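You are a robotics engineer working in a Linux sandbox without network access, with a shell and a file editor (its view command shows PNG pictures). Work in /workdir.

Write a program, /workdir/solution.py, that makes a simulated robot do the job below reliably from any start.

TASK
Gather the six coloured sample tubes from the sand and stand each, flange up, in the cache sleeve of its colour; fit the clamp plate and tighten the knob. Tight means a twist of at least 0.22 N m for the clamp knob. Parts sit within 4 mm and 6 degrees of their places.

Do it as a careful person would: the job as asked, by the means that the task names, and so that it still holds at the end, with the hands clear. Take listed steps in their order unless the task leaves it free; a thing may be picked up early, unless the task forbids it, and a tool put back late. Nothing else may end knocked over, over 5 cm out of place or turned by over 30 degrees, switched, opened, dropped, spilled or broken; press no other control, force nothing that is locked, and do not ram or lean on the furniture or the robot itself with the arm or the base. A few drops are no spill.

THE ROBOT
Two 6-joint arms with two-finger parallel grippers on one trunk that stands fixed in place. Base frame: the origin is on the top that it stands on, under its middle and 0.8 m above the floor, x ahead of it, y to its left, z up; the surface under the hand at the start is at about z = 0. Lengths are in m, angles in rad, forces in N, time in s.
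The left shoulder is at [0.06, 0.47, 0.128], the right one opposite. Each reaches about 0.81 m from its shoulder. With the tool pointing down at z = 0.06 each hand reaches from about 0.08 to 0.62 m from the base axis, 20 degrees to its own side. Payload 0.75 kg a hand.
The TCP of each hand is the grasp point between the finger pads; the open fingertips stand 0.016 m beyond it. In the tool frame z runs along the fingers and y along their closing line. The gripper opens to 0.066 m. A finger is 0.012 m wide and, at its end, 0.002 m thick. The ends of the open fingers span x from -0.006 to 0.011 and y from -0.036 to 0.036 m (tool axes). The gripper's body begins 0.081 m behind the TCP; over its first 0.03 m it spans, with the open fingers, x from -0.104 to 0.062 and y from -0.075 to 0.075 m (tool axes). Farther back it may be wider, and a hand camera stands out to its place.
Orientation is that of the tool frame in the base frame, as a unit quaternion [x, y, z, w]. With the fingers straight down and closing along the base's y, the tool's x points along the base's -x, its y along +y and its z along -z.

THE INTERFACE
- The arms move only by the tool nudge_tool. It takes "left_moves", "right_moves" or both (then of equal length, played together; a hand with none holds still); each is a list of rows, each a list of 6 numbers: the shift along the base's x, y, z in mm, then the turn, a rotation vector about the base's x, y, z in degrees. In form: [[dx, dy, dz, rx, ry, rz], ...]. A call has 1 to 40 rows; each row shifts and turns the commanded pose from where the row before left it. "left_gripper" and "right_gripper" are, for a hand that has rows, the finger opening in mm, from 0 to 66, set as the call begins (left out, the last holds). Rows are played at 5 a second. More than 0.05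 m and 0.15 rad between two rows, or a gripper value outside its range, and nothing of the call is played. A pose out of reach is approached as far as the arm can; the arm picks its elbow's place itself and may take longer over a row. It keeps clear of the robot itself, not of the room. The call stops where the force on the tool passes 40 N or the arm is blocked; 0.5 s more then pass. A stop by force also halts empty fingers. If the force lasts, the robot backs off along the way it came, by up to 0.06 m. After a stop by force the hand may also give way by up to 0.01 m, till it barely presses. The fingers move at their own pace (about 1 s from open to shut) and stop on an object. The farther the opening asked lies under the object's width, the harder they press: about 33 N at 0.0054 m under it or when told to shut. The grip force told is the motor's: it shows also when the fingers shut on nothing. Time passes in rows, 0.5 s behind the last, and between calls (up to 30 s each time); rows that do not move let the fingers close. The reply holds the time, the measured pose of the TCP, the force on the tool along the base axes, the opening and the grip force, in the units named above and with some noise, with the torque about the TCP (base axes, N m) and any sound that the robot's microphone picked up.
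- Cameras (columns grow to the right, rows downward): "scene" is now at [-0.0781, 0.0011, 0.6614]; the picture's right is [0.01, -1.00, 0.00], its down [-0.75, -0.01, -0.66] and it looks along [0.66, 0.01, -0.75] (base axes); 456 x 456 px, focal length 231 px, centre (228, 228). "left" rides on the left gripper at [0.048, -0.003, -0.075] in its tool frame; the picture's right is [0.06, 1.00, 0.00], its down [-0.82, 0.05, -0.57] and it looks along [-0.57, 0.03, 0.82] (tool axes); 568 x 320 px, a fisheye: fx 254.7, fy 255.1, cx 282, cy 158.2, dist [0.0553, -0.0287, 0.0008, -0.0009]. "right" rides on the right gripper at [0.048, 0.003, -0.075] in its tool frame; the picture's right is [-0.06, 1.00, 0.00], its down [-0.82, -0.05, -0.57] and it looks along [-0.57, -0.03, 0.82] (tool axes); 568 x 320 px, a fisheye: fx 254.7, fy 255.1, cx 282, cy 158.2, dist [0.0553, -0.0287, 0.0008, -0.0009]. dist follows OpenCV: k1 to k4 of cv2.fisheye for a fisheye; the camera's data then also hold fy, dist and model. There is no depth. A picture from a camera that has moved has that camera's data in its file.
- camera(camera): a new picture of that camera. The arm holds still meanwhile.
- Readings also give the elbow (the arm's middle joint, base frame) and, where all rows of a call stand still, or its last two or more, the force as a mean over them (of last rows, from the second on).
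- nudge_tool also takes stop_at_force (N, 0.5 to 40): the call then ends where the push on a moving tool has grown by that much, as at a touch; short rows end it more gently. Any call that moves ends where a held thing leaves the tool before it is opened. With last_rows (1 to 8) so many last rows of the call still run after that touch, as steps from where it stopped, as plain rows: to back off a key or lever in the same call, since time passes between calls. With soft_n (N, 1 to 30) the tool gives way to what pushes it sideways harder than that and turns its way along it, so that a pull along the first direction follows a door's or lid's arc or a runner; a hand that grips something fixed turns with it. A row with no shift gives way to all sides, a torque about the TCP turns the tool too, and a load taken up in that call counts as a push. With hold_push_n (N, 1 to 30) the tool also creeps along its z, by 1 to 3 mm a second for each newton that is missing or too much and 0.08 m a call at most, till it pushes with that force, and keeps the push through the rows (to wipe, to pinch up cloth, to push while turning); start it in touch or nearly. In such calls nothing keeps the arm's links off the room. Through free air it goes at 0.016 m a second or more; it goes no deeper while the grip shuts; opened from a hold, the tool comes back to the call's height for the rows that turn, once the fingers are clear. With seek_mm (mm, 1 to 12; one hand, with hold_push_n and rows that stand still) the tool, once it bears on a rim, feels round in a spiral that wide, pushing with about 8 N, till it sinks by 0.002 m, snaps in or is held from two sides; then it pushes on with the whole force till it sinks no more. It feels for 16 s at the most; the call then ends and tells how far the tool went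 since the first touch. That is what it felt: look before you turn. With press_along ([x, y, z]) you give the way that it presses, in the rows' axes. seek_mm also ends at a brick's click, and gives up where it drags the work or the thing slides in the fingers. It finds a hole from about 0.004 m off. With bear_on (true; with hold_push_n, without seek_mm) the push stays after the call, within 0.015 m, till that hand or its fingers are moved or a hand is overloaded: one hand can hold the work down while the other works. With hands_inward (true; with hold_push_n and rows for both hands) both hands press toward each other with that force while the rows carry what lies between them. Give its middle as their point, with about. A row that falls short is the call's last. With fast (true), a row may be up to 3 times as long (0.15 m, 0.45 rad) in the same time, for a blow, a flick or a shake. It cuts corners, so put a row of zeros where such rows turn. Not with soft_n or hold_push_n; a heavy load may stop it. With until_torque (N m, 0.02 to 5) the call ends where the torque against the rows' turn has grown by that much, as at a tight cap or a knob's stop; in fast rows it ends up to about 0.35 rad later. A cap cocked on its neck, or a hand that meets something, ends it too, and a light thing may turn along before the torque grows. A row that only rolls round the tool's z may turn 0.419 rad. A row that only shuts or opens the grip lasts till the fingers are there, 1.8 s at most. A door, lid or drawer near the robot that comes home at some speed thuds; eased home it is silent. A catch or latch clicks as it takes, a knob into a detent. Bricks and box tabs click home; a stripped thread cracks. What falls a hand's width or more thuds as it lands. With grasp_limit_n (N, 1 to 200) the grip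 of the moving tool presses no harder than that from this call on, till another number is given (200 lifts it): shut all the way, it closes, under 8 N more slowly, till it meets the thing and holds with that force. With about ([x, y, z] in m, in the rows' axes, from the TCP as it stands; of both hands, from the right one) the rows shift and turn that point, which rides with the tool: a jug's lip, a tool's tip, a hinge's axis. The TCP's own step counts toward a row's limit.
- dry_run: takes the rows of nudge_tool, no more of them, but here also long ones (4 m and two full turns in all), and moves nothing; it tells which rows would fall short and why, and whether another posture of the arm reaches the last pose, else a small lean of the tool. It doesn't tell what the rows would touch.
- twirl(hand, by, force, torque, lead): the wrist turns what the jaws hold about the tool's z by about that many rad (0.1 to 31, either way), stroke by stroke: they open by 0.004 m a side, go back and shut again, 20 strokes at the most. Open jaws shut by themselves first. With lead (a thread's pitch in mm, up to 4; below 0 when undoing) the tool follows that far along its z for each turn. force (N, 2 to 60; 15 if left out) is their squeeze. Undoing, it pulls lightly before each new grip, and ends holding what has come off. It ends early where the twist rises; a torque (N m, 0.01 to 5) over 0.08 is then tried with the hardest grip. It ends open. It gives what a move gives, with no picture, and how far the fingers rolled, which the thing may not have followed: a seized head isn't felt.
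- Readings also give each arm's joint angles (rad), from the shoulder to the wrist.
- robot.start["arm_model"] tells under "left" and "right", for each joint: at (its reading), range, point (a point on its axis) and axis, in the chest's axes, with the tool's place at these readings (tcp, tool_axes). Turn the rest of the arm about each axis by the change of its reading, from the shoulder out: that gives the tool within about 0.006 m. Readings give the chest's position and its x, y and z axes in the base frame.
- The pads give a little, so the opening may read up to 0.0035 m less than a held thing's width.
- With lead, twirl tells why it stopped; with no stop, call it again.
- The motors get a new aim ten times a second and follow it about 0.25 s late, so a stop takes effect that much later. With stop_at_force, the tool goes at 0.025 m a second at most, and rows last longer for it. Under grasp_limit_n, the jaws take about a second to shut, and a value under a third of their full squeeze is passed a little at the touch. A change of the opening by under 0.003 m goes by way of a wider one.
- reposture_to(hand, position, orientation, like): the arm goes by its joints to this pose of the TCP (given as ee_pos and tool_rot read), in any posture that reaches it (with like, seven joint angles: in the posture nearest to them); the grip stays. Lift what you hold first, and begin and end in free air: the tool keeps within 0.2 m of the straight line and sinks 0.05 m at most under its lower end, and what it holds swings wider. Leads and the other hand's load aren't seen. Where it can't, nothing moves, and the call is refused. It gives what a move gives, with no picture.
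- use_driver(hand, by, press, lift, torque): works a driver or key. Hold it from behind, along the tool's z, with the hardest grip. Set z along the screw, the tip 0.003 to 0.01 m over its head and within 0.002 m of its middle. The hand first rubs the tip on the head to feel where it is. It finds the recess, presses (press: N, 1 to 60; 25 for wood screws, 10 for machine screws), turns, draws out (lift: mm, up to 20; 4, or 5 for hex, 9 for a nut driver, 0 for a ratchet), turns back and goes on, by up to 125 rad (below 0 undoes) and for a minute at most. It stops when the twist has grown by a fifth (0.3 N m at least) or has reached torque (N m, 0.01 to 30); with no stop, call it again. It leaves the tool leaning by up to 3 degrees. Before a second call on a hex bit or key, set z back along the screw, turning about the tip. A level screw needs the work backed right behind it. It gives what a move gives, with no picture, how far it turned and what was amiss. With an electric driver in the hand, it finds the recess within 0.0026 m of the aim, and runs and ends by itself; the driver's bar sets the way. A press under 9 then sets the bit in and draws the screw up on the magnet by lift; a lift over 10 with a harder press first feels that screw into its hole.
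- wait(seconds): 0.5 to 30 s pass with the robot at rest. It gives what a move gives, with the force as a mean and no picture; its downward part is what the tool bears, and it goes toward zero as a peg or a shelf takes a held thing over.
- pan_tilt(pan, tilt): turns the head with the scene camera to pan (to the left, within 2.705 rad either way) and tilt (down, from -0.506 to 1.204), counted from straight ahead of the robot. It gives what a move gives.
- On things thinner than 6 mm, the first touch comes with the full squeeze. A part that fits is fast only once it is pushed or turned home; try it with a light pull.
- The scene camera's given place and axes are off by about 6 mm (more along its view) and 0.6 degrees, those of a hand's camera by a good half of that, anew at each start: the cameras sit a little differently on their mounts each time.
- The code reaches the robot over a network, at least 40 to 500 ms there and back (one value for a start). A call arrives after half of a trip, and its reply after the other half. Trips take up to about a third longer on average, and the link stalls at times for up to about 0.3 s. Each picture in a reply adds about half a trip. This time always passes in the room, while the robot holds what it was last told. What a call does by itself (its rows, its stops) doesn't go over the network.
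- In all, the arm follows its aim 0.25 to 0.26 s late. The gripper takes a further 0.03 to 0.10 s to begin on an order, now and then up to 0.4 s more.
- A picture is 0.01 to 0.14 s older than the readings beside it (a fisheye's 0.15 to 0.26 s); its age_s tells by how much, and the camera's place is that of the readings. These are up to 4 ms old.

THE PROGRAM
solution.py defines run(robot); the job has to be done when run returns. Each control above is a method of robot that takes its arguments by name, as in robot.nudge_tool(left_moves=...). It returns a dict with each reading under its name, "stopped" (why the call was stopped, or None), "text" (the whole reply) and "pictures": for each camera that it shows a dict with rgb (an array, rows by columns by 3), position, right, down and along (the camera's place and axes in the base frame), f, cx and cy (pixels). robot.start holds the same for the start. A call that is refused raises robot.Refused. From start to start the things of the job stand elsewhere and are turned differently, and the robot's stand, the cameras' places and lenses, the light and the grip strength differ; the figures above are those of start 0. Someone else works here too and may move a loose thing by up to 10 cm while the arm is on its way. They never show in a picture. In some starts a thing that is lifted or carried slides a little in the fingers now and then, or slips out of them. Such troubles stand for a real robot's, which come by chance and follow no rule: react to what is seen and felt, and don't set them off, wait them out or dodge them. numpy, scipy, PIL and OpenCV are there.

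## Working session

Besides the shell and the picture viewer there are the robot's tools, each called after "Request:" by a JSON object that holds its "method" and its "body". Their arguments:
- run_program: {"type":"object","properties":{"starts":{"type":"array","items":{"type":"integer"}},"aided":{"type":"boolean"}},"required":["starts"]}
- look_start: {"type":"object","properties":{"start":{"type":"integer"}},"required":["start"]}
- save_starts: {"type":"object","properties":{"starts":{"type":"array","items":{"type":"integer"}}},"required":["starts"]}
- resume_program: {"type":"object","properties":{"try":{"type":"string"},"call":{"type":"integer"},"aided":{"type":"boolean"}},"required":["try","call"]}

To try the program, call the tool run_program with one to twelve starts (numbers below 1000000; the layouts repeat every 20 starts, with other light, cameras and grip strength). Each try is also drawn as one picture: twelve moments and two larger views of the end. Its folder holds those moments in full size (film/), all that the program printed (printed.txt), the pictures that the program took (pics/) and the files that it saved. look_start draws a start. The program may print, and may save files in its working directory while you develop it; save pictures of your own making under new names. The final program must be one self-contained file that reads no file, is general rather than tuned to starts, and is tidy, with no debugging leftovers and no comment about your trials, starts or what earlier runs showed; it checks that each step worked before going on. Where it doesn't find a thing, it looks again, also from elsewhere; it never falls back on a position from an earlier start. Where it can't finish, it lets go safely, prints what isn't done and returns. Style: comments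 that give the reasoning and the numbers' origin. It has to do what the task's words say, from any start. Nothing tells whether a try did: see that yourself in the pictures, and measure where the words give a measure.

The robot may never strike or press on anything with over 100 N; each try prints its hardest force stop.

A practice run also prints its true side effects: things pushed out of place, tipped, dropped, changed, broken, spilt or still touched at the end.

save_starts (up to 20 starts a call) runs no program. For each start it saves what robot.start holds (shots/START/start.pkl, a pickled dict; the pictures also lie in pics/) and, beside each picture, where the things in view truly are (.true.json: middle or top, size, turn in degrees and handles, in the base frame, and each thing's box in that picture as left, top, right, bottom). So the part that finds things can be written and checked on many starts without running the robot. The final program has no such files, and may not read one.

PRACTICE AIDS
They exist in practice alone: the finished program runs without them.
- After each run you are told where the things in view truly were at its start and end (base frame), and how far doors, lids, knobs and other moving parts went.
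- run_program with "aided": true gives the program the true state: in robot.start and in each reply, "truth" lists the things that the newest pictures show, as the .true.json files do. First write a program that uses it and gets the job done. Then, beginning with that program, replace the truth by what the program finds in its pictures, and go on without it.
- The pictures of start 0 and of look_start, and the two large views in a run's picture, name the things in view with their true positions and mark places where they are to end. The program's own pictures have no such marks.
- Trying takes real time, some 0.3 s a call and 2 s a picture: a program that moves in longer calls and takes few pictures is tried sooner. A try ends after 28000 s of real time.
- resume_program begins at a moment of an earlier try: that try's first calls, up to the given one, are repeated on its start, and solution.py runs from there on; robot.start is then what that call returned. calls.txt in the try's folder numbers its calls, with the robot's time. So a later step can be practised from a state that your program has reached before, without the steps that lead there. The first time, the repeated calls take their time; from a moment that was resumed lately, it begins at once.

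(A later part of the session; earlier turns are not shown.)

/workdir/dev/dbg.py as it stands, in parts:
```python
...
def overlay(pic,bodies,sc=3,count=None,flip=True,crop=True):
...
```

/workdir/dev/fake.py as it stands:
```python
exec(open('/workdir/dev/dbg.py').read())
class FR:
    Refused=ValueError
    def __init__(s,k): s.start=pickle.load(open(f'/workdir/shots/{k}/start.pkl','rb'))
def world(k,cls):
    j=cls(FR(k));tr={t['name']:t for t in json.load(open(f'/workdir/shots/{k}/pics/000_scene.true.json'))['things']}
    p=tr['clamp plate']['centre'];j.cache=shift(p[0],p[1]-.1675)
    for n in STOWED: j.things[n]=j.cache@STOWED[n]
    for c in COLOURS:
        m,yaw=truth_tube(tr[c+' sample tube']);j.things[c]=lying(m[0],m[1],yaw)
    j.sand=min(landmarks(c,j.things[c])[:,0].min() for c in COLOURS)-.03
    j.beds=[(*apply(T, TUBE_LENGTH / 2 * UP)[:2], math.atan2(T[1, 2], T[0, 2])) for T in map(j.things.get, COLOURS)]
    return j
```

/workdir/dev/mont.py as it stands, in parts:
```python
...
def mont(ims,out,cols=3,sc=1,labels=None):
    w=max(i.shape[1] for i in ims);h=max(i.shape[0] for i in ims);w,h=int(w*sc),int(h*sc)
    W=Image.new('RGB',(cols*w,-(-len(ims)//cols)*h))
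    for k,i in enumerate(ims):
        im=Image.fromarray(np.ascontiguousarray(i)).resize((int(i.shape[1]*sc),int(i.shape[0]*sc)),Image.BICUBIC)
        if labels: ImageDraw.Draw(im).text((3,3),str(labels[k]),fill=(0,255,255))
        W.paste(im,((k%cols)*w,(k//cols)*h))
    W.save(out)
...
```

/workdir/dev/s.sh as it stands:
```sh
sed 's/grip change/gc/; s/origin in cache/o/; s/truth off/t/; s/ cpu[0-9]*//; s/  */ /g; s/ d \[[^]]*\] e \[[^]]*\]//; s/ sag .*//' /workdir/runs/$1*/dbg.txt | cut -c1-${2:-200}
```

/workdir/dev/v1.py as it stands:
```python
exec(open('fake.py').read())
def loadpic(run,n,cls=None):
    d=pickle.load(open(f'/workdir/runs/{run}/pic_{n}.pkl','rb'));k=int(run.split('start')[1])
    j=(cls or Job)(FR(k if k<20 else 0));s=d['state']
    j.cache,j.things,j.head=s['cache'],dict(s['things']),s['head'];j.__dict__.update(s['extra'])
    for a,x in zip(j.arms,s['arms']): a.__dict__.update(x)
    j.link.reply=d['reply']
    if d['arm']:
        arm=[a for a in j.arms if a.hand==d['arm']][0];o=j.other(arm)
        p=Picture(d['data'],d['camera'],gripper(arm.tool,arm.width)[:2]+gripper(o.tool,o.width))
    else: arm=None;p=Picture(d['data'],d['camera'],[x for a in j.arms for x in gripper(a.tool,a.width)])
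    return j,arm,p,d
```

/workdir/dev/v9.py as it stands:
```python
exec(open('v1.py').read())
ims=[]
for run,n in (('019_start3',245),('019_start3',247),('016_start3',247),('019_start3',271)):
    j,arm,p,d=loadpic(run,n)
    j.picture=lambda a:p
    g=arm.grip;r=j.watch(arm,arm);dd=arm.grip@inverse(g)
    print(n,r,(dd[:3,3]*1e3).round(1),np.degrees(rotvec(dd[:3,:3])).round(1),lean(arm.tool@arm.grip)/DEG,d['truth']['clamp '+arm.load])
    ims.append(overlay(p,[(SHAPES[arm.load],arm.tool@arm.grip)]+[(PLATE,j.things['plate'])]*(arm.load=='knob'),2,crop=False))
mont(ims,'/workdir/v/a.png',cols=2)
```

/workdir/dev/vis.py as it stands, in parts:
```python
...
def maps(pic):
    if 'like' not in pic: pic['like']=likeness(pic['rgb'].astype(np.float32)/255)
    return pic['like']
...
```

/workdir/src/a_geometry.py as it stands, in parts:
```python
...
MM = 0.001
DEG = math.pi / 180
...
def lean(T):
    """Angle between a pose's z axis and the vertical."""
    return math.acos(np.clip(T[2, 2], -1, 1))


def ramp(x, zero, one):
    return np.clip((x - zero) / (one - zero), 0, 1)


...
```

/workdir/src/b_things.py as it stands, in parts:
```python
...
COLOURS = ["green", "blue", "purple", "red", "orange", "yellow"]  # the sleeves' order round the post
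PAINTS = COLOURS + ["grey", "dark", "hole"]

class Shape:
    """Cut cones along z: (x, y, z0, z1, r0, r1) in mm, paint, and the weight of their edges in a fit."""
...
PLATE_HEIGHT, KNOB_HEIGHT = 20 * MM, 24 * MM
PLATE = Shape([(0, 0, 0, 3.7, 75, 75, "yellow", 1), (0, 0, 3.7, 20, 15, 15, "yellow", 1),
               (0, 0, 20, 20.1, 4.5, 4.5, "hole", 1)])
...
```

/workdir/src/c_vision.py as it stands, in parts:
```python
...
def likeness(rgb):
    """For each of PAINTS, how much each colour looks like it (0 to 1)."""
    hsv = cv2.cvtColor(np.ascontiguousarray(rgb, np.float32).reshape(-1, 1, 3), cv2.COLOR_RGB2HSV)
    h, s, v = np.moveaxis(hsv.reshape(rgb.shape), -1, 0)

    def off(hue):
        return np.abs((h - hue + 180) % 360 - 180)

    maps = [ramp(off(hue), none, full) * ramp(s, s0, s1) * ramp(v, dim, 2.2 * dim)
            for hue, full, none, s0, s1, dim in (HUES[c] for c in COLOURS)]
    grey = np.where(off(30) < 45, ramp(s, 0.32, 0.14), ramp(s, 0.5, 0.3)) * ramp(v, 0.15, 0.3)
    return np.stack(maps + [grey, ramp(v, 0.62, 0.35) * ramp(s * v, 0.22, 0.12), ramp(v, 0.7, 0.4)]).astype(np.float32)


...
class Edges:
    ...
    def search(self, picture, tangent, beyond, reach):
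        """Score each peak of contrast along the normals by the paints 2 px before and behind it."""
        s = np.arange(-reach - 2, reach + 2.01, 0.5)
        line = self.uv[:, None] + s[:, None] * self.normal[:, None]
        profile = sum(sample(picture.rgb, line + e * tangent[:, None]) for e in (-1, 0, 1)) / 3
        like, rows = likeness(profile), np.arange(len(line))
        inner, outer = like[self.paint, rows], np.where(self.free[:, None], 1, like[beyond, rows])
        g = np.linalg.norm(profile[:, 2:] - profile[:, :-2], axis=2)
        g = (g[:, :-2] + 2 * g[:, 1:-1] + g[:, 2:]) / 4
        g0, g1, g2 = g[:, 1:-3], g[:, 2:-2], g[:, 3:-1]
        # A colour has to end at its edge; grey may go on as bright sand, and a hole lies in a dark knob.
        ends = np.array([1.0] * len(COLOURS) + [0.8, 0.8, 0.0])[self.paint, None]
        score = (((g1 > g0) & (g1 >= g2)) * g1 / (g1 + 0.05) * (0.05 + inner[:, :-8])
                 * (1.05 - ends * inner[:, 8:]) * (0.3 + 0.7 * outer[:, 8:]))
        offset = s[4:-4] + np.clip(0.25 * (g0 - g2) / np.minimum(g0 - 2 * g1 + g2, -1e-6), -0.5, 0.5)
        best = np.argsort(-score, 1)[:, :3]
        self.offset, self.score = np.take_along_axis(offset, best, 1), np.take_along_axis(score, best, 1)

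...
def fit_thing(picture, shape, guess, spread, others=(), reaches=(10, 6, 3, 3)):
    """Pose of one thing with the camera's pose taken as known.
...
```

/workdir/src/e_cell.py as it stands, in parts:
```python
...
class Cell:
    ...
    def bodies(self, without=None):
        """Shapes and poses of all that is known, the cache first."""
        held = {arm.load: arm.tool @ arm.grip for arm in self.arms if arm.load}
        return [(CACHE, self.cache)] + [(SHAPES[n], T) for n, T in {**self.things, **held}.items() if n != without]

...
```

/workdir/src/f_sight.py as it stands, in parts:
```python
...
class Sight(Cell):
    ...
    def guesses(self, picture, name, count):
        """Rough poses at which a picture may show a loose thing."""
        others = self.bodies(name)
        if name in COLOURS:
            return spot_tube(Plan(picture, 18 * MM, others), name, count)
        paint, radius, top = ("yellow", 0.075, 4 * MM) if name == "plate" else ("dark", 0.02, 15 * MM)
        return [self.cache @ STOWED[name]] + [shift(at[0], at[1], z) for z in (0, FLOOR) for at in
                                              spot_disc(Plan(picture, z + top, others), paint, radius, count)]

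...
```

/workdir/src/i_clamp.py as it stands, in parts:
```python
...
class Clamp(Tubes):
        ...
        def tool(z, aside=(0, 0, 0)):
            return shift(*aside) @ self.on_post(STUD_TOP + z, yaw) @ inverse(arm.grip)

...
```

View /workdir/v/a.png

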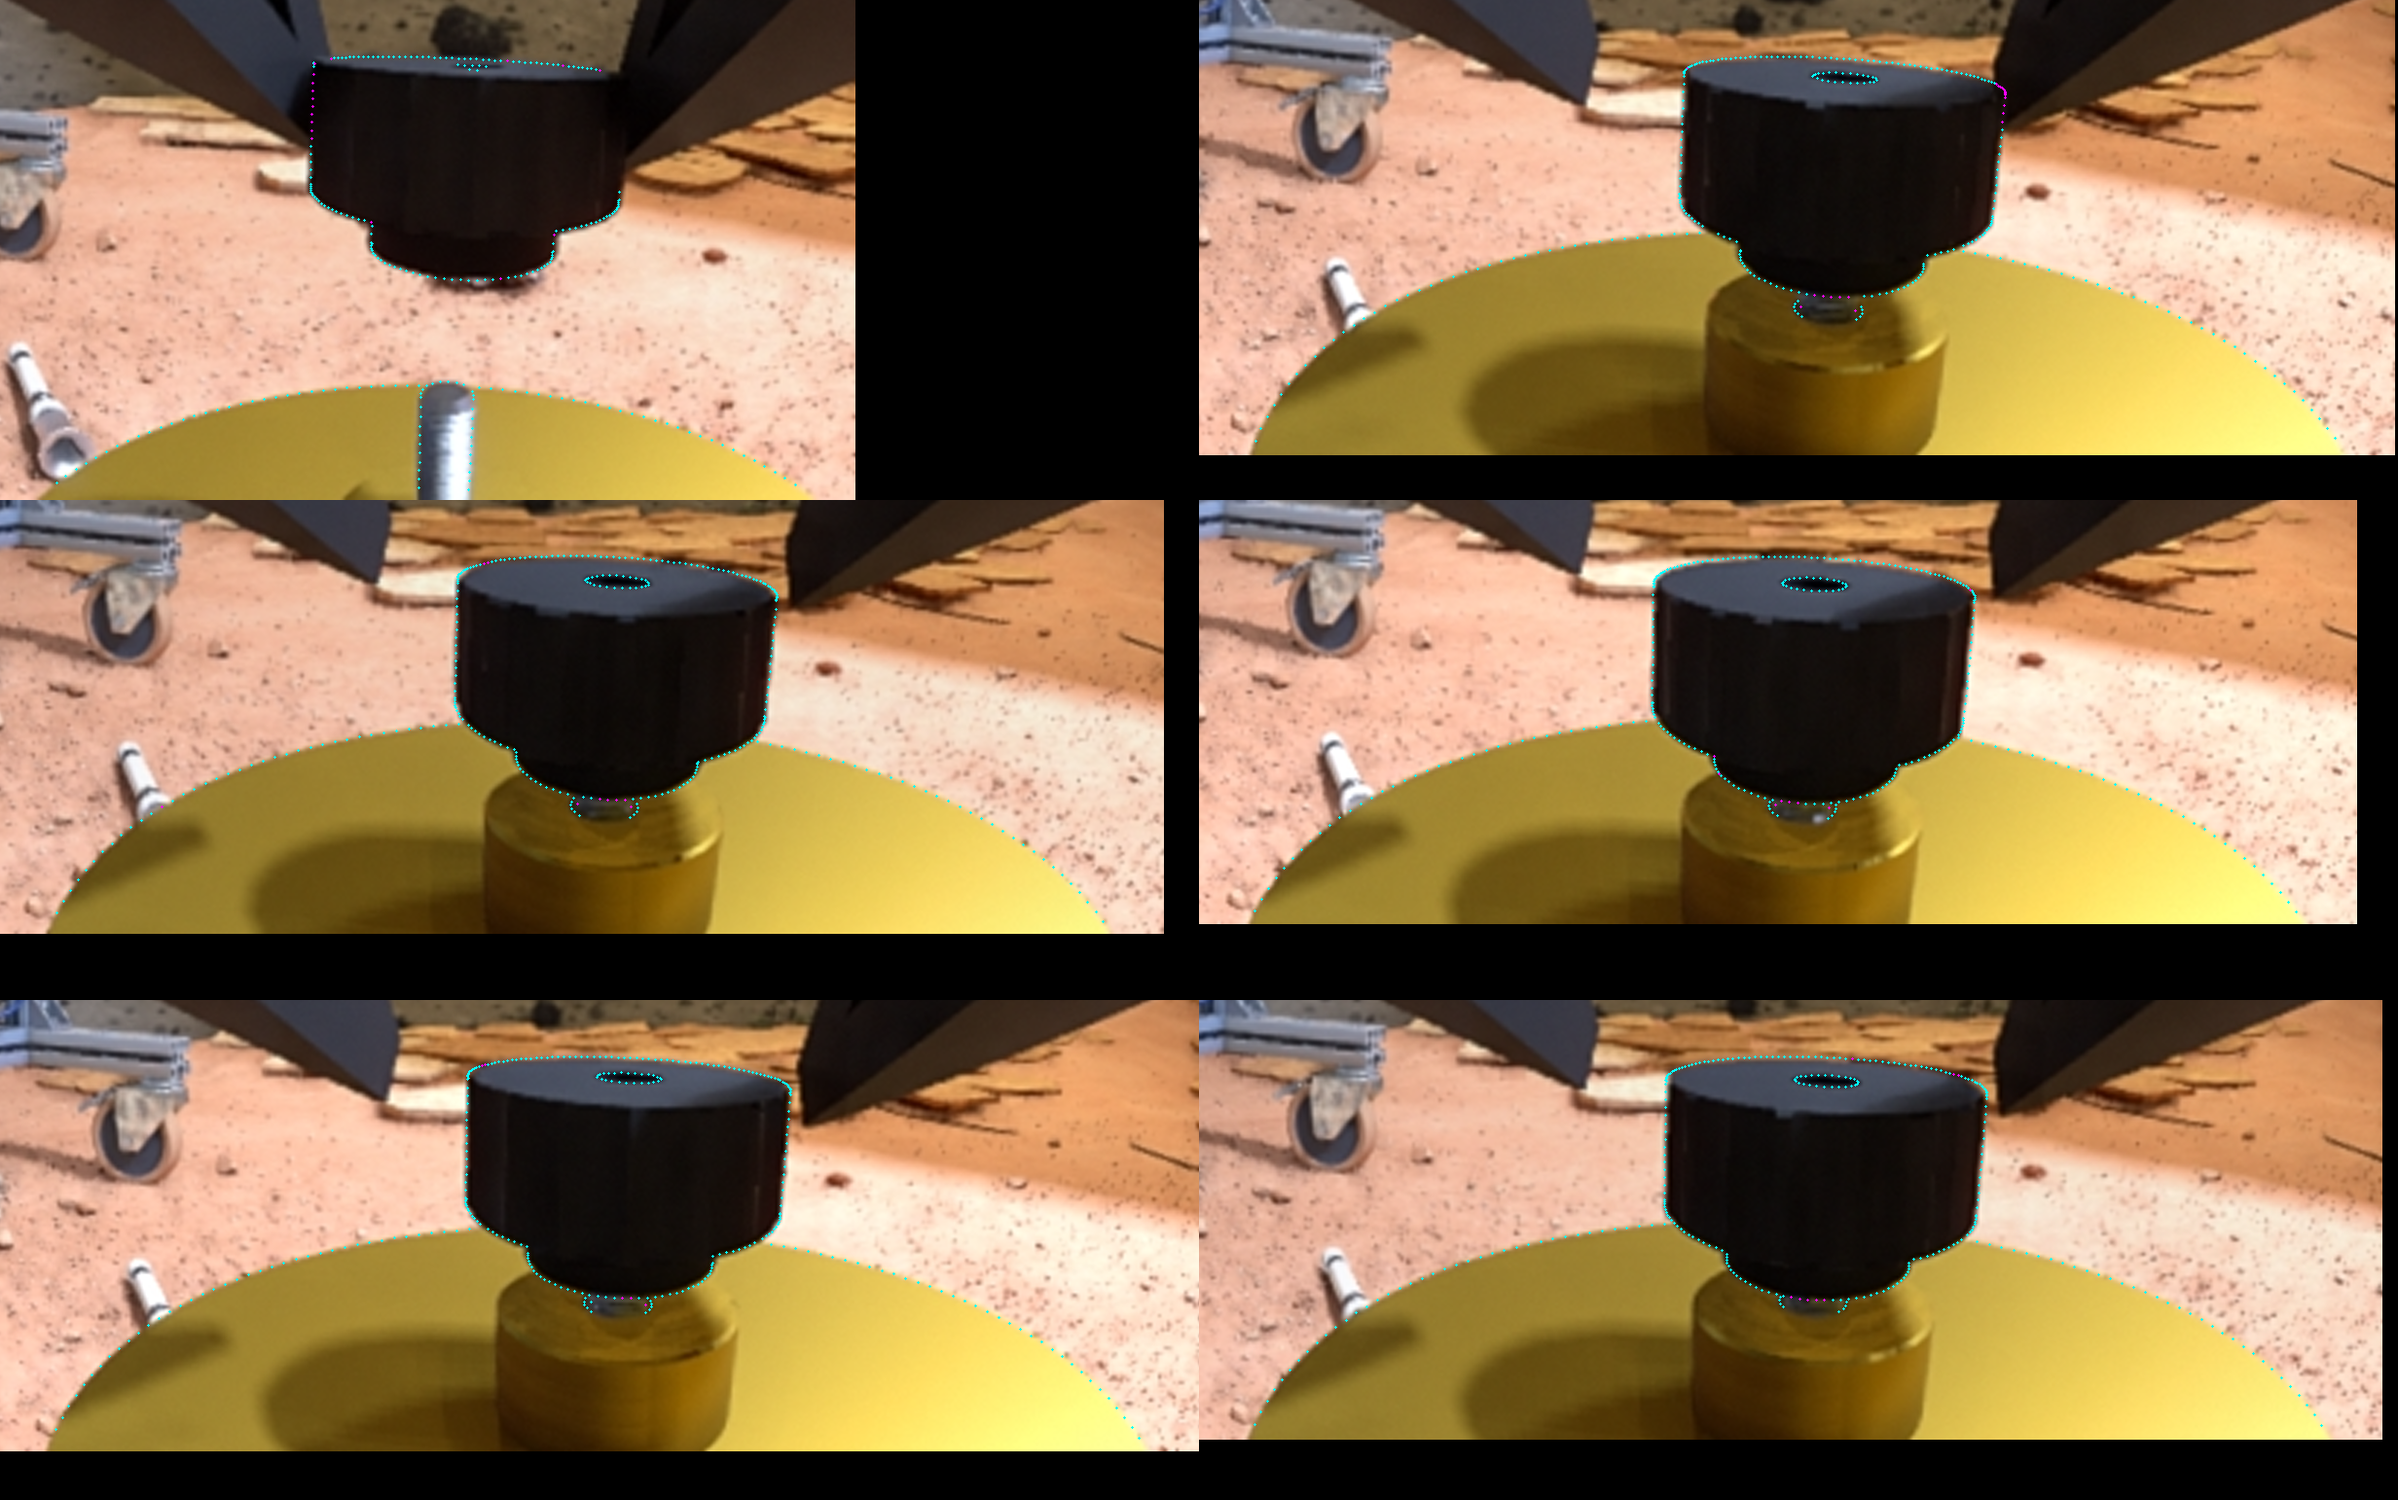

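```bash
cd /workdir/dev && sed -i "s/\[(PLATE,j.things\['plate'\])\]\*(arm.load=='knob')/([(PLATE,j.things['plate'])] if arm.load=='knob' else [])/; s/,2,crop=False/,1.5,crop=False/" v9.py && python v9.py
```

```text
245 True [-1.6 -0.1  0. ] [ 0.   0.2 -0.3] 1.0950339231148536 {'name': 'clamp plate', 'centre': [0.459, 0.183, 0.107], 'size': [0.15, 0.15, 0.02], 'yaw': -90.0, 'tilt': 1, 'foot_top_z': [0.095, 0.118]}
247 True [ 0.9 -1.   1.4] [0.  2.7 0.5] 3.9454917074822786 {'name': 'clamp plate', 'centre': [0.459, 0.017, 0.297], 'size': [0.15, 0.15, 0.02], 'yaw': -179.0, 'tilt': 1, 'foot_top_z': [0.285, 0.309]}
247 True [ 0.1 -1.1  2.1] [-0.   3.2 -0.1] 4.524366951453692 {'name': 'clamp plate', 'centre': [0.461, 0.018, 0.297], 'size': [0.15, 0.15, 0.02], 'yaw': -179.0, 'tilt': 2, 'foot_top_z': [0.284, 0.309]}
271 True [-0.6  0.2  2.5] [-0.   3.6  0. ] 3.964877956793257 {'name': 'clamp knob', 'centre': [0.463, 0.015, 0.281], 'size': [0.04, 0.04, 0.024], 'yaw': -159.0, 'tilt': 2, 'foot_top_z': [0.268, 0.294]}
```

View /workdir/v/a.png

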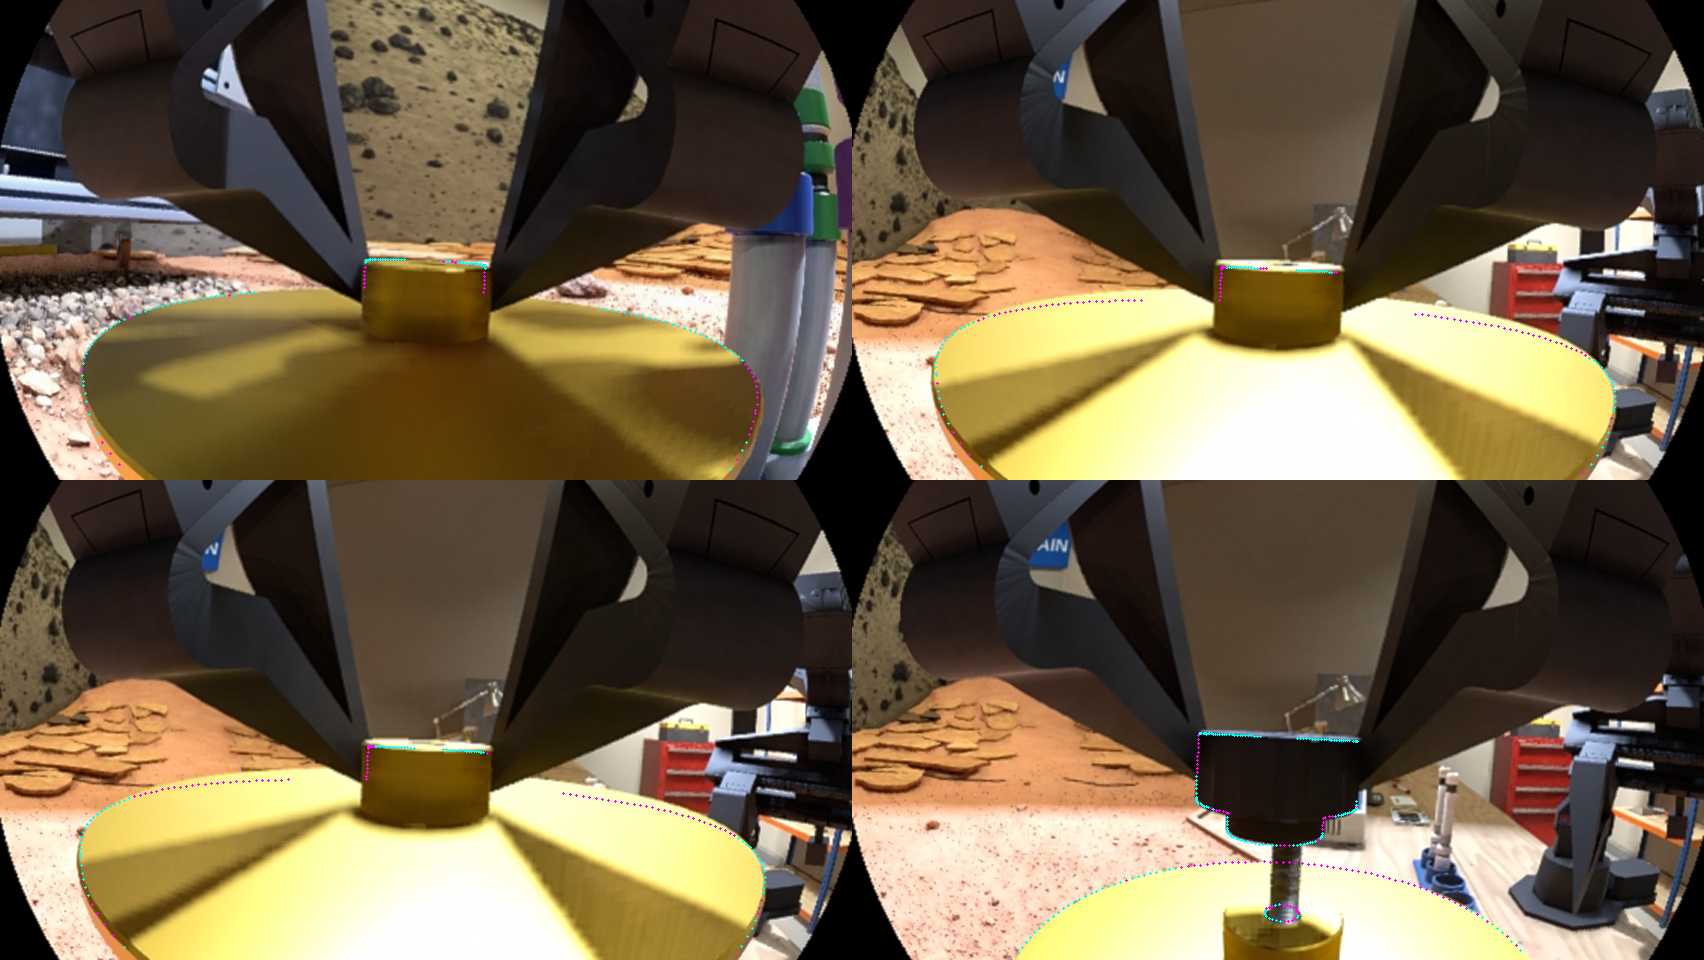

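```bash
cd /workdir && python - <<'E'
s=open('src/b_things.py').read()
s=s.replace('PAINTS = COLOURS + ["grey", "dark", "hole"]','PAINTS = COLOURS + ["gold", "grey", "dark", "hole"]')
s=s.replace('75, 75, "yellow", 1), (0, 0, 3.7, 20, 15, 15, "yellow", 1)','75, 75, "gold", 1), (0, 0, 3.7, 20, 16, 16, "gold", 1)')
open('src/b_things.py','w').write(s)
s=open('src/c_vision.py').read()
s=s.replace('''    return np.stack(maps + [grey, ramp(v, 0.62, 0.35) * ramp(s * v, 0.22, 0.12), ramp(v, 0.7, 0.4)]).astype(np.float32)''','''    # The plate is yellow metal: it mirrors the sand as a deep orange, and glare drives its green to the limit.
    gold = np.max([maps[-1], ramp(off(38), 16, 10) * ramp(s, 0.65, 0.8) * ramp(v, 0.1, 0.22), ramp(rgb[..., 1], 0.93, 0.98)], 0)
    dark, hole = ramp(v, 0.62, 0.35) * ramp(s * v, 0.22, 0.12), ramp(v, 0.7, 0.4)
    return np.stack(maps + [gold, grey, dark, hole]).astype(np.float32)''')
s=s.replace('np.array([1.0] * len(COLOURS) + [0.8, 0.8, 0.0])','np.array([1.0] * len(COLOURS) + [0.9, 0.8, 0.8, 0.0])')
open('src/c_vision.py','w').write(s)
s=open('src/f_sight.py').read()
s=s.replace('("yellow", 0.075, 4 * MM)','("gold", 0.075, 4 * MM)')
open('src/f_sight.py','w').write(s)
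E
cd dev; cat > v10.py <<'E'
exec(open('v1.py').read())
D=[loadpic(run,n) for run,n in (('019_start3',239),('019_start3',241),('019_start3',245),('019_start3',247),('016_start3',247),('019_start3',271),('019_start3',301))]
for r,h,t in ((15,20,3.7),(15.5,20,3.7),(16,20,3.7),(16.5,20,3.7),(16,19.5,3.7),(16,20.5,3.7),(16,20,4),(16,20,3)):
    S=Shape([(0, 0, 0, t, 75, 75, "gold", 1), (0, 0, t, h, r, r, "gold", 1),(0, 0, h, h+.1, 4.5, 4.5, "hole", 1)]);o=[]
    for j,arm,p,d in D:
        T=arm.tool@arm.grip if arm.load=='plate' else j.things['plate']
        f=fit_thing(p,S,T,[.005,.005,.003,.05,.05,1e-5],j.bodies('plate'));T=f.bodies[0][1]
        o.append((round(f.found[0]),round(lean(T)/DEG,1),round(T[2,3]*1e3+10-d['truth']['clamp plate']['centre'][2]*1e3,1)))
    print(r,h,t,' '.join('%d/%.1f/%.1f'%x for x in o))
E
python v10.py; python v9.py
```

```text
15 20 3.7 133/0.5/-0.5 149/0.3/-1.1 105/1.0/-1.1 105/0.9/-0.2 105/1.3/-0.4 70/0.5/-0.5 92/0.3/-0.2
15.5 20 3.7 135/0.5/-0.5 151/0.3/-1.1 105/1.1/-1.1 111/1.2/-0.3 110/1.3/-0.6 70/0.5/-0.5 92/0.3/-0.3
16 20 3.7 136/0.5/-0.5 150/0.2/-1.1 107/1.1/-1.1 113/1.0/-0.3 113/1.3/-0.5 70/0.5/-0.5 92/0.3/-0.3
16.5 20 3.7 136/0.5/-0.5 150/0.2/-1.1 102/1.3/-1.1 112/1.0/-0.2 110/1.4/-0.5 70/0.5/-0.5 91/0.3/-0.3
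16 19.5 3.7 134/0.5/-0.1 148/0.2/-0.7 106/0.8/-0.9 114/0.7/-0.0 114/1.0/-0.2 68/0.2/-0.5 89/0.4/-0.1
16 20.5 3.7 134/0.4/-0.8 148/0.2/-1.5 100/1.4/-1.4 108/1.5/-0.5 109/1.6/-0.8 72/0.7/-0.5 94/0.3/-0.5
16 20 4 134/0.5/-0.6 149/0.3/-1.2 108/0.9/-1.3 113/0.8/-0.4 114/1.2/-0.7 69/0.3/-0.8 89/0.3/-0.5
16 20 3 134/0.4/-0.3 146/0.2/-0.9 99/1.4/-0.7 108/1.7/0.1 104/2.1/-0.2 73/0.8/0.2 93/0.3/0.1
245 True [-1.4 -0.6 -0.2] [ 0.   0.1 -0.1] 1.1226267046865779 {'name': 'clamp plate', 'centre': [0.459, 0.183, 0.107], 'size': [0.15, 0.15, 0.02], 'yaw': -90.0, 'tilt': 1, 'foot_top_z': [0.095, 0.118]}
247 True [ 0.3 -0.5 -0.3] [-0.  -0.   0.2] 1.2350745815245945 {'name': 'clamp plate', 'centre': [0.459, 0.017, 0.297], 'size': [0.15, 0.15, 0.02], 'yaw': -179.0, 'tilt': 1, 'foot_top_z': [0.285, 0.309]}
247 True [-0.1 -1.  -0.1] [ 0.  -0.1 -0.2] 1.3210359787828279 {'name': 'clamp plate', 'centre': [0.461, 0.018, 0.297], 'size': [0.15, 0.15, 0.02], 'yaw': -179.0, 'tilt': 2, 'foot_top_z': [0.284, 0.309]}
271 True [-0.6  0.2  2.5] [-0.   3.6  0. ] 3.964877956793257 {'name': 'clamp knob', 'centre': [0.463, 0.015, 0.281], 'size': [0.04, 0.04, 0.024], 'yaw': -159.0, 'tilt': 2, 'foot_top_z': [0.268, 0.294]}
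```

View /workdir/v/a.png

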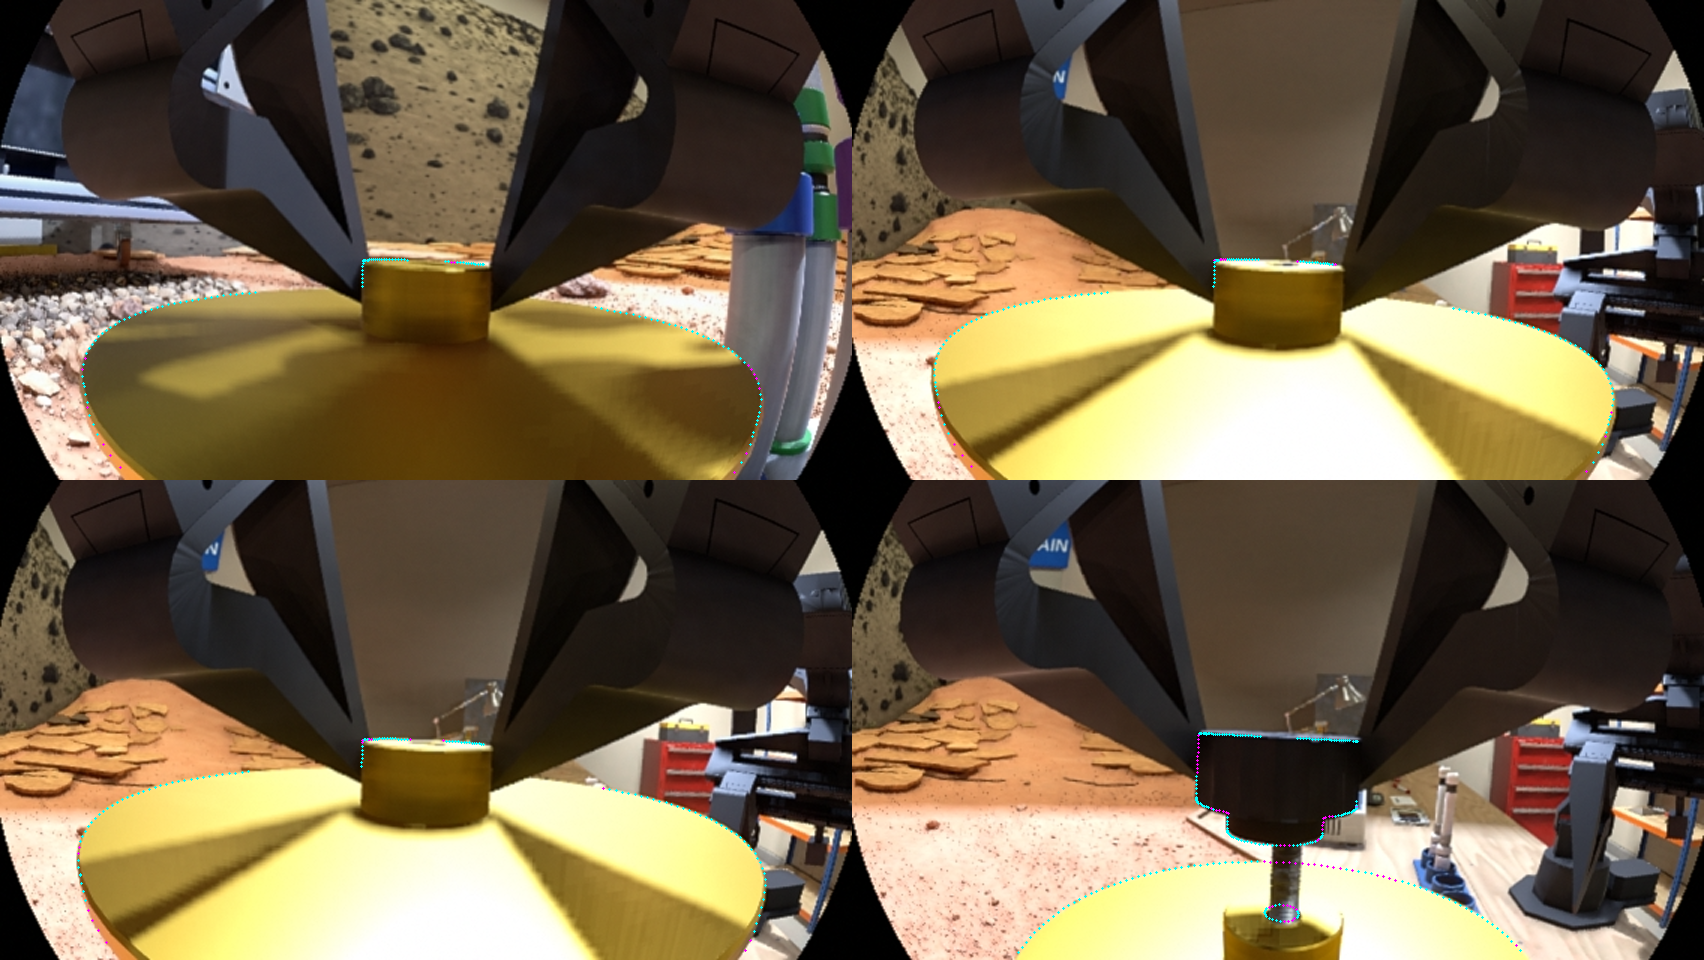

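```bash
cd /workdir && sed -i 's/(0, 0, 0, 3.7, 75, 75, "gold", 1), (0, 0, 3.7, 20/(0, 0, 0, 4, 75, 75, "gold", 1), (0, 0, 4, 20/' src/b_things.py && cd dev && cat > v11.py <<'E'
exec(open('v1.py').read())
D=[loadpic('019_start3',n) for n in (258,261,266)]
for r,h in ((18,44),(20,44),(22,44),(20,42)):
    S=Shape([(0,167.5,30,h,r,r,'dark',1),(0,167.5,h,54,3.6,3.6,'grey',.5)]);o=[];ims=[]
    for j,arm,p,d in D:
        f=fit_thing(p,S,j.cache,[.005,.005,.001,1e-5,1e-5,1e-5]);o.append((np.round(f.share,2),(f.x[:3]*1e3).round(1)));ims.append(overlay(p,f.bodies,1.5,crop=False))
    print(r,h,o)
    if r==20 and h==44: keep=ims
im=cv2.imread('/workdir/runs/019_start3/film.png')[...,::-1]
mont(keep,'/workdir/v/a.png',cols=2)
E
python v11.py; ls ../runs/019_start3/film
```

```text
18 44 [(array([0.65]), array([-4.7,  0.3,  0. ])), (array([0.67]), array([-2.5,  0.8,  0. ])), (array([0.54]), array([-3.8, -2.3,  1.4]))]
20 44 [(array([0.8]), array([-5. , -2.3,  0.4])), (array([0.71]), array([-1.4, -0.8,  0.2])), (array([0.8]), array([-3.4, -2.2,  1.4]))]
22 44 [(array([0.83]), array([-0.6, -1. , -0.6])), (array([0.8]), array([ 1.9, -1. , -0.1])), (array([0.82]), array([ 0.8, -0.6, -0.3]))]
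20 42 [(array([0.82]), array([-4. , -2. ,  1.1])), (array([0.77]), array([-3. , -2.1,  1.3])), (array([0.78]), array([-2.7, -1.9,  1.9]))]
00_706s.png
01_746s.png
02_786s.png
03_830s.png
04_878s.png
05_925s.png
06_925s.png
07_974s.png
08_1032s.png
09_1088s.png
10_1149s.png
11_1149s.png
```

View /workdir/v/a.png

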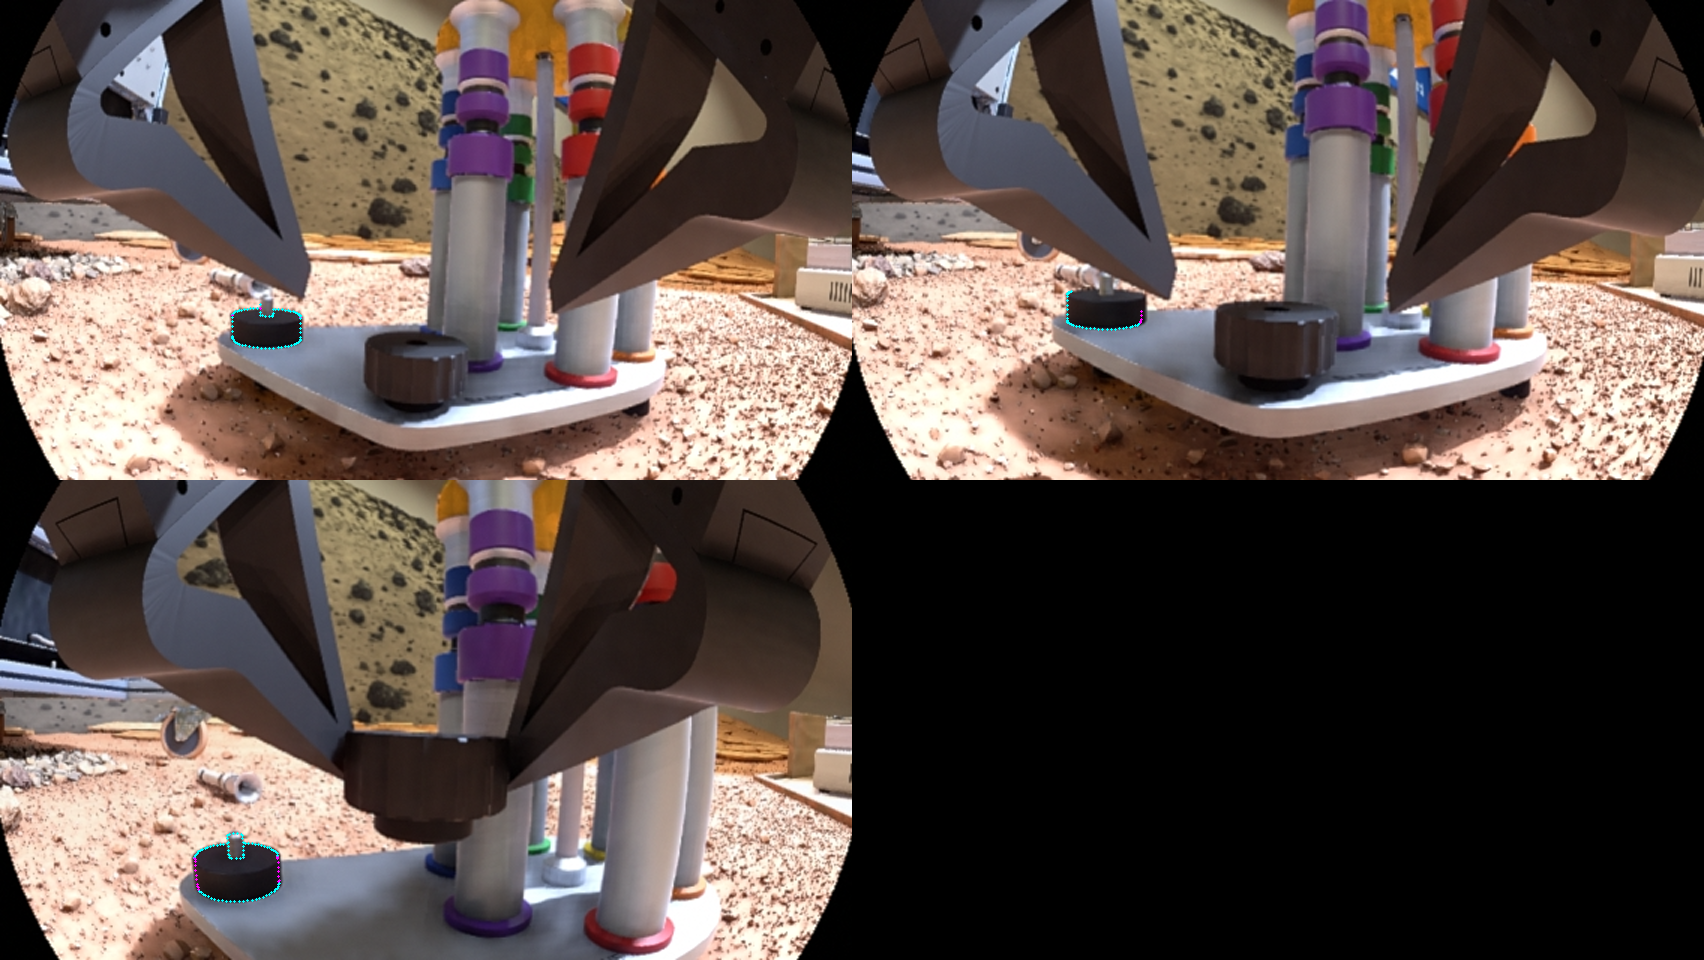

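View /workdir/runs/019_start3/film.png

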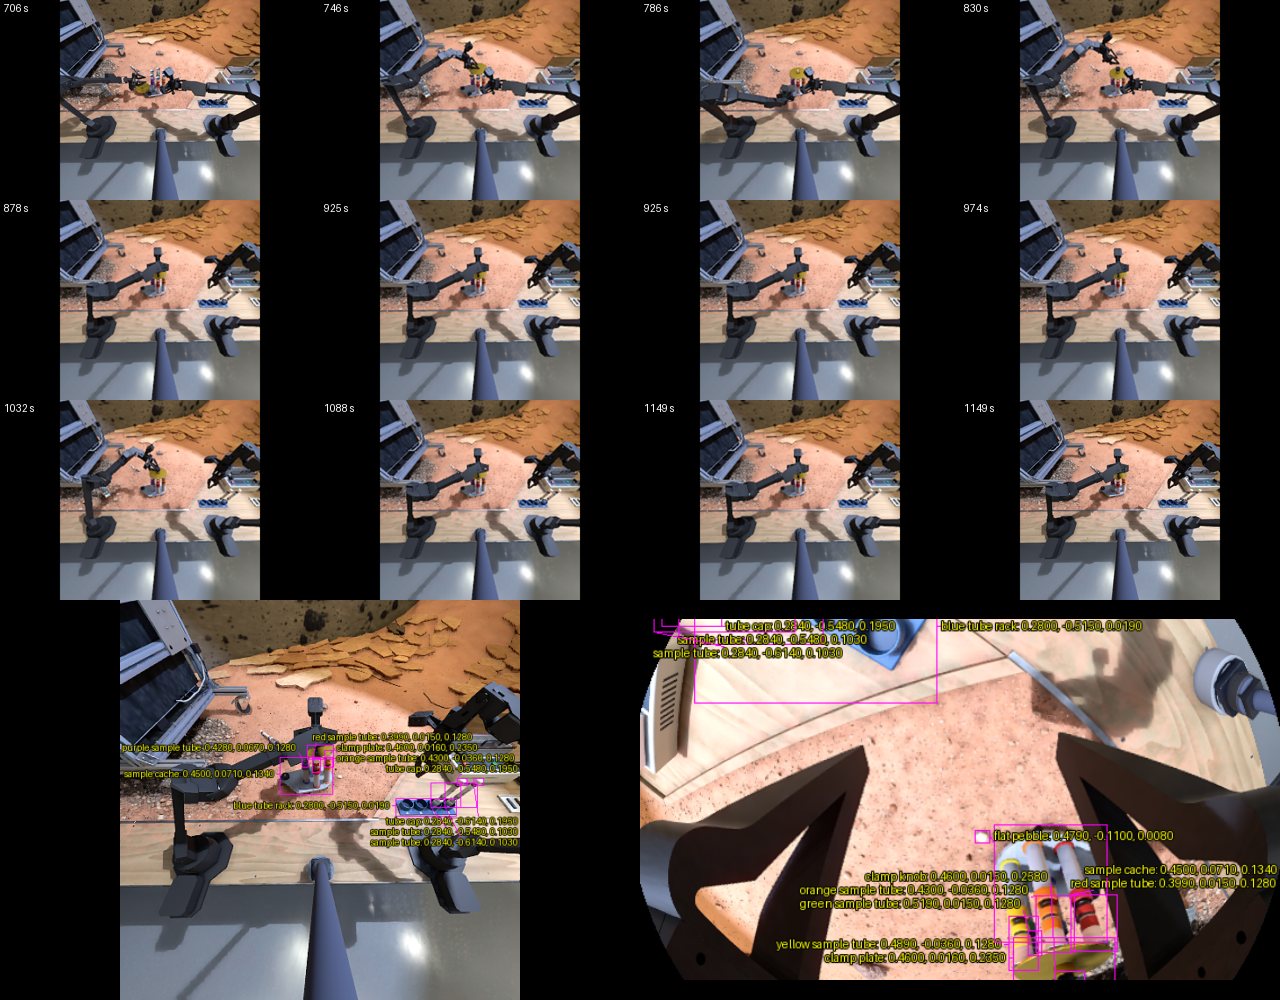

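```bash
cd /workdir && bash dev/s.sh 013_start3 200 | grep watch | awk '{print $4,$5,$6,$7,$8,$9}' | head -40; for s in 4 10 11; do bash dev/s.sh 013_start$s 200 | grep -E "watch|stands" | grep -oE "\[\(\[[0-9., ]*\], \[[0-9., ]*\]" | tr '\n' ' '; echo; done
```

```text
left green [([0.33, 0.52], [3.0, 145.0]),
right green [([0.79, 0.74], [280.0, 193.0]),
right green [([0.8, 0.75], [273.0, 182.0]),
right blue [([0.71, 0.51], [23.0, 143.0]),
right blue [([0.0, 0.57], [0.0, 163.0]),
right blue [([0.0, 0.6], [0.0, 174.0]),
right blue [([0.0, 0.39], [0.0, 108.0]),
right red [([0.57, 0.59], [9.0, 166.0]),
left red [([0.75, 0.71], [313.0, 189.0]),
left red [([0.74, 0.78], [301.0, 170.0]),
right orange [([0.71, 0.57], [82.0, 161.0]),
left orange [([0.76, 0.71], [274.0, 172.0]),
left orange [([0.76, 0.79], [266.0, 171.0]),
right yellow [([0.0, 0.58], [0.0, 169.0]),
left yellow [([0.73, 0.73], [211.0, 158.0]),
left yellow [([0.72, 0.71], [196.0, 104.0]),
left blue [([0.0, 0.57], [0.0, 172.0]),
right blue [([0.73, 0.78], [177.0, 134.0]),
right blue [([0.76, 0.76], [177.0, 99.0]),
left purple [([0.0, 0.61], [0.0, 171.0]),
right purple [([0.77, 0.69], [255.0, 153.0]),
right purple [([0.77, 0.77], [248.0, 147.0]),
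[([0.39, 0.47], [3.0, 133.0] [([0.77, 0.74], [302.0, 202.0] [([0.76, 0.74], [290.0, 178.0] [([0.76, 0.61], [287.0, 86.0] [([0.74, 0.52], [49.0, 157.0] [([0.0, 0.51], [0.0, 153.0] [([0.0, 0.51], [0.0, 145.0] [([0.73, 0.69], [306.0, 167.0] [([0.73, 0.68], [305.0, 132.0] [([0.72, 0.61], [297.0, 68.0] [([0.64, 0.43], [18.0, 143.0] [([0.74, 0.72], [323.0, 132.0] [([0.72, 0.78], [315.0, 120.0] [([0.73, 0.73], [319.0, 74.0] [([0.72, 0.58], [22.0, 172.0] [([0.7, 0.72], [230.0, 166.0] [([0.69, 0.76], [209.0, 135.0] [([0.7, 0.7], [213.0, 82.0] [([0.69, 0.57], [111.0, 172.0] [([0.64, 0.7], [220.0, 150.0] [([0.63, 0.69], [215.0, 109.0] [([0.66, 0.57], [224.0, 33.0] [([0.0, 0.55], [0.0, 153.0] [([0.68, 0.68], [223.0, 126.0] [([0.71, 0.65], [226.0, 97.0] [([0.72, 0.53], [228.0, 32.0] 
[([0.0, 0.56], [0.0, 170.0] [([0.73, 0.67], [344.0, 164.0] [([0.72, 0.74], [338.0, 151.0] [([0.78, 0.64], [360.0, 77.0] [([0.72, 0.6], [22.0, 176.0] [([0.72, 0.74], [286.0, 192.0] [([0.7, 0.75], [277.0, 180.0] [([0.72, 0.69], [286.0, 96.0] [([0.72, 0.59], [111.0, 178.0] [([0.64, 0.68], [218.0, 168.0] [([0.62, 0.64], [201.0, 110.0] [([0.67, 0.48], [215.0, 41.0] [([0.0, 0.5], [0.0, 144.0] [([0.72, 0.77], [161.0, 162.0] [([0.71, 0.74], [152.0, 115.0] [([0.73, 0.67], [156.0, 30.0] [([0.75, 0.47], [36.0, 139.0] [([0.67, 0.56], [61.0, 163.0] [([0.49, 0.47], [33.0, 130.0] [([0.72, 0.73], [195.0, 179.0] [([0.71, 0.74], [187.0, 129.0] [([0.7, 0.64], [185.0, 52.0] [([0.0, 0.53], [0.0, 163.0] [([0.74, 0.7], [226.0, 163.0] [([0.75, 0.76], [219.0, 143.0] [([0.74, 0.72], [219.0, 81.0] 
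[([0.0, 0.53], [0.0, 168.0] [([0.76, 0.73], [369.0, 176.0] [([0.77, 0.77], [356.0, 155.0] [([0.78, 0.73], [351.0, 84.0] [([0.0, 0.48], [0.0, 140.0] [([0.68, 0.74], [255.0, 162.0] [([0.7, 0.68], [262.0, 116.0] [([0.68, 0.65], [254.0, 39.0] [([0.78, 0.43], [35.0, 136.0] [([0.0, 0.45], [0.0, 127.0] [([0.0, 0.33], [0.0, 96.0] [([0.0, 0.54], [0.0, 166.0] [([0.72, 0.77], [265.0, 195.0] [([0.71, 0.74], [254.0, 176.0] [([0.73, 0.72], [259.0, 98.0] [([0.69, 0.49], [27.0, 153.0] [([0.75, 0.72], [295.0, 134.0] [([0.75, 0.72], [283.0, 136.0] [([0.77, 0.67], [289.0, 55.0] [([0.0, 0.52], [0.0, 157.0] [([0.68, 0.72], [130.0, 178.0] [([0.67, 0.71], [118.0, 129.0] [([0.68, 0.61], [118.0, 41.0] [([0.0, 0.55], [0.0, 132.0] [([0.69, 0.72], [185.0, 169.0] [([0.68, 0.69], [177.0, 127.0] [([0.69, 0.62], [178.0, 47.0] 
```

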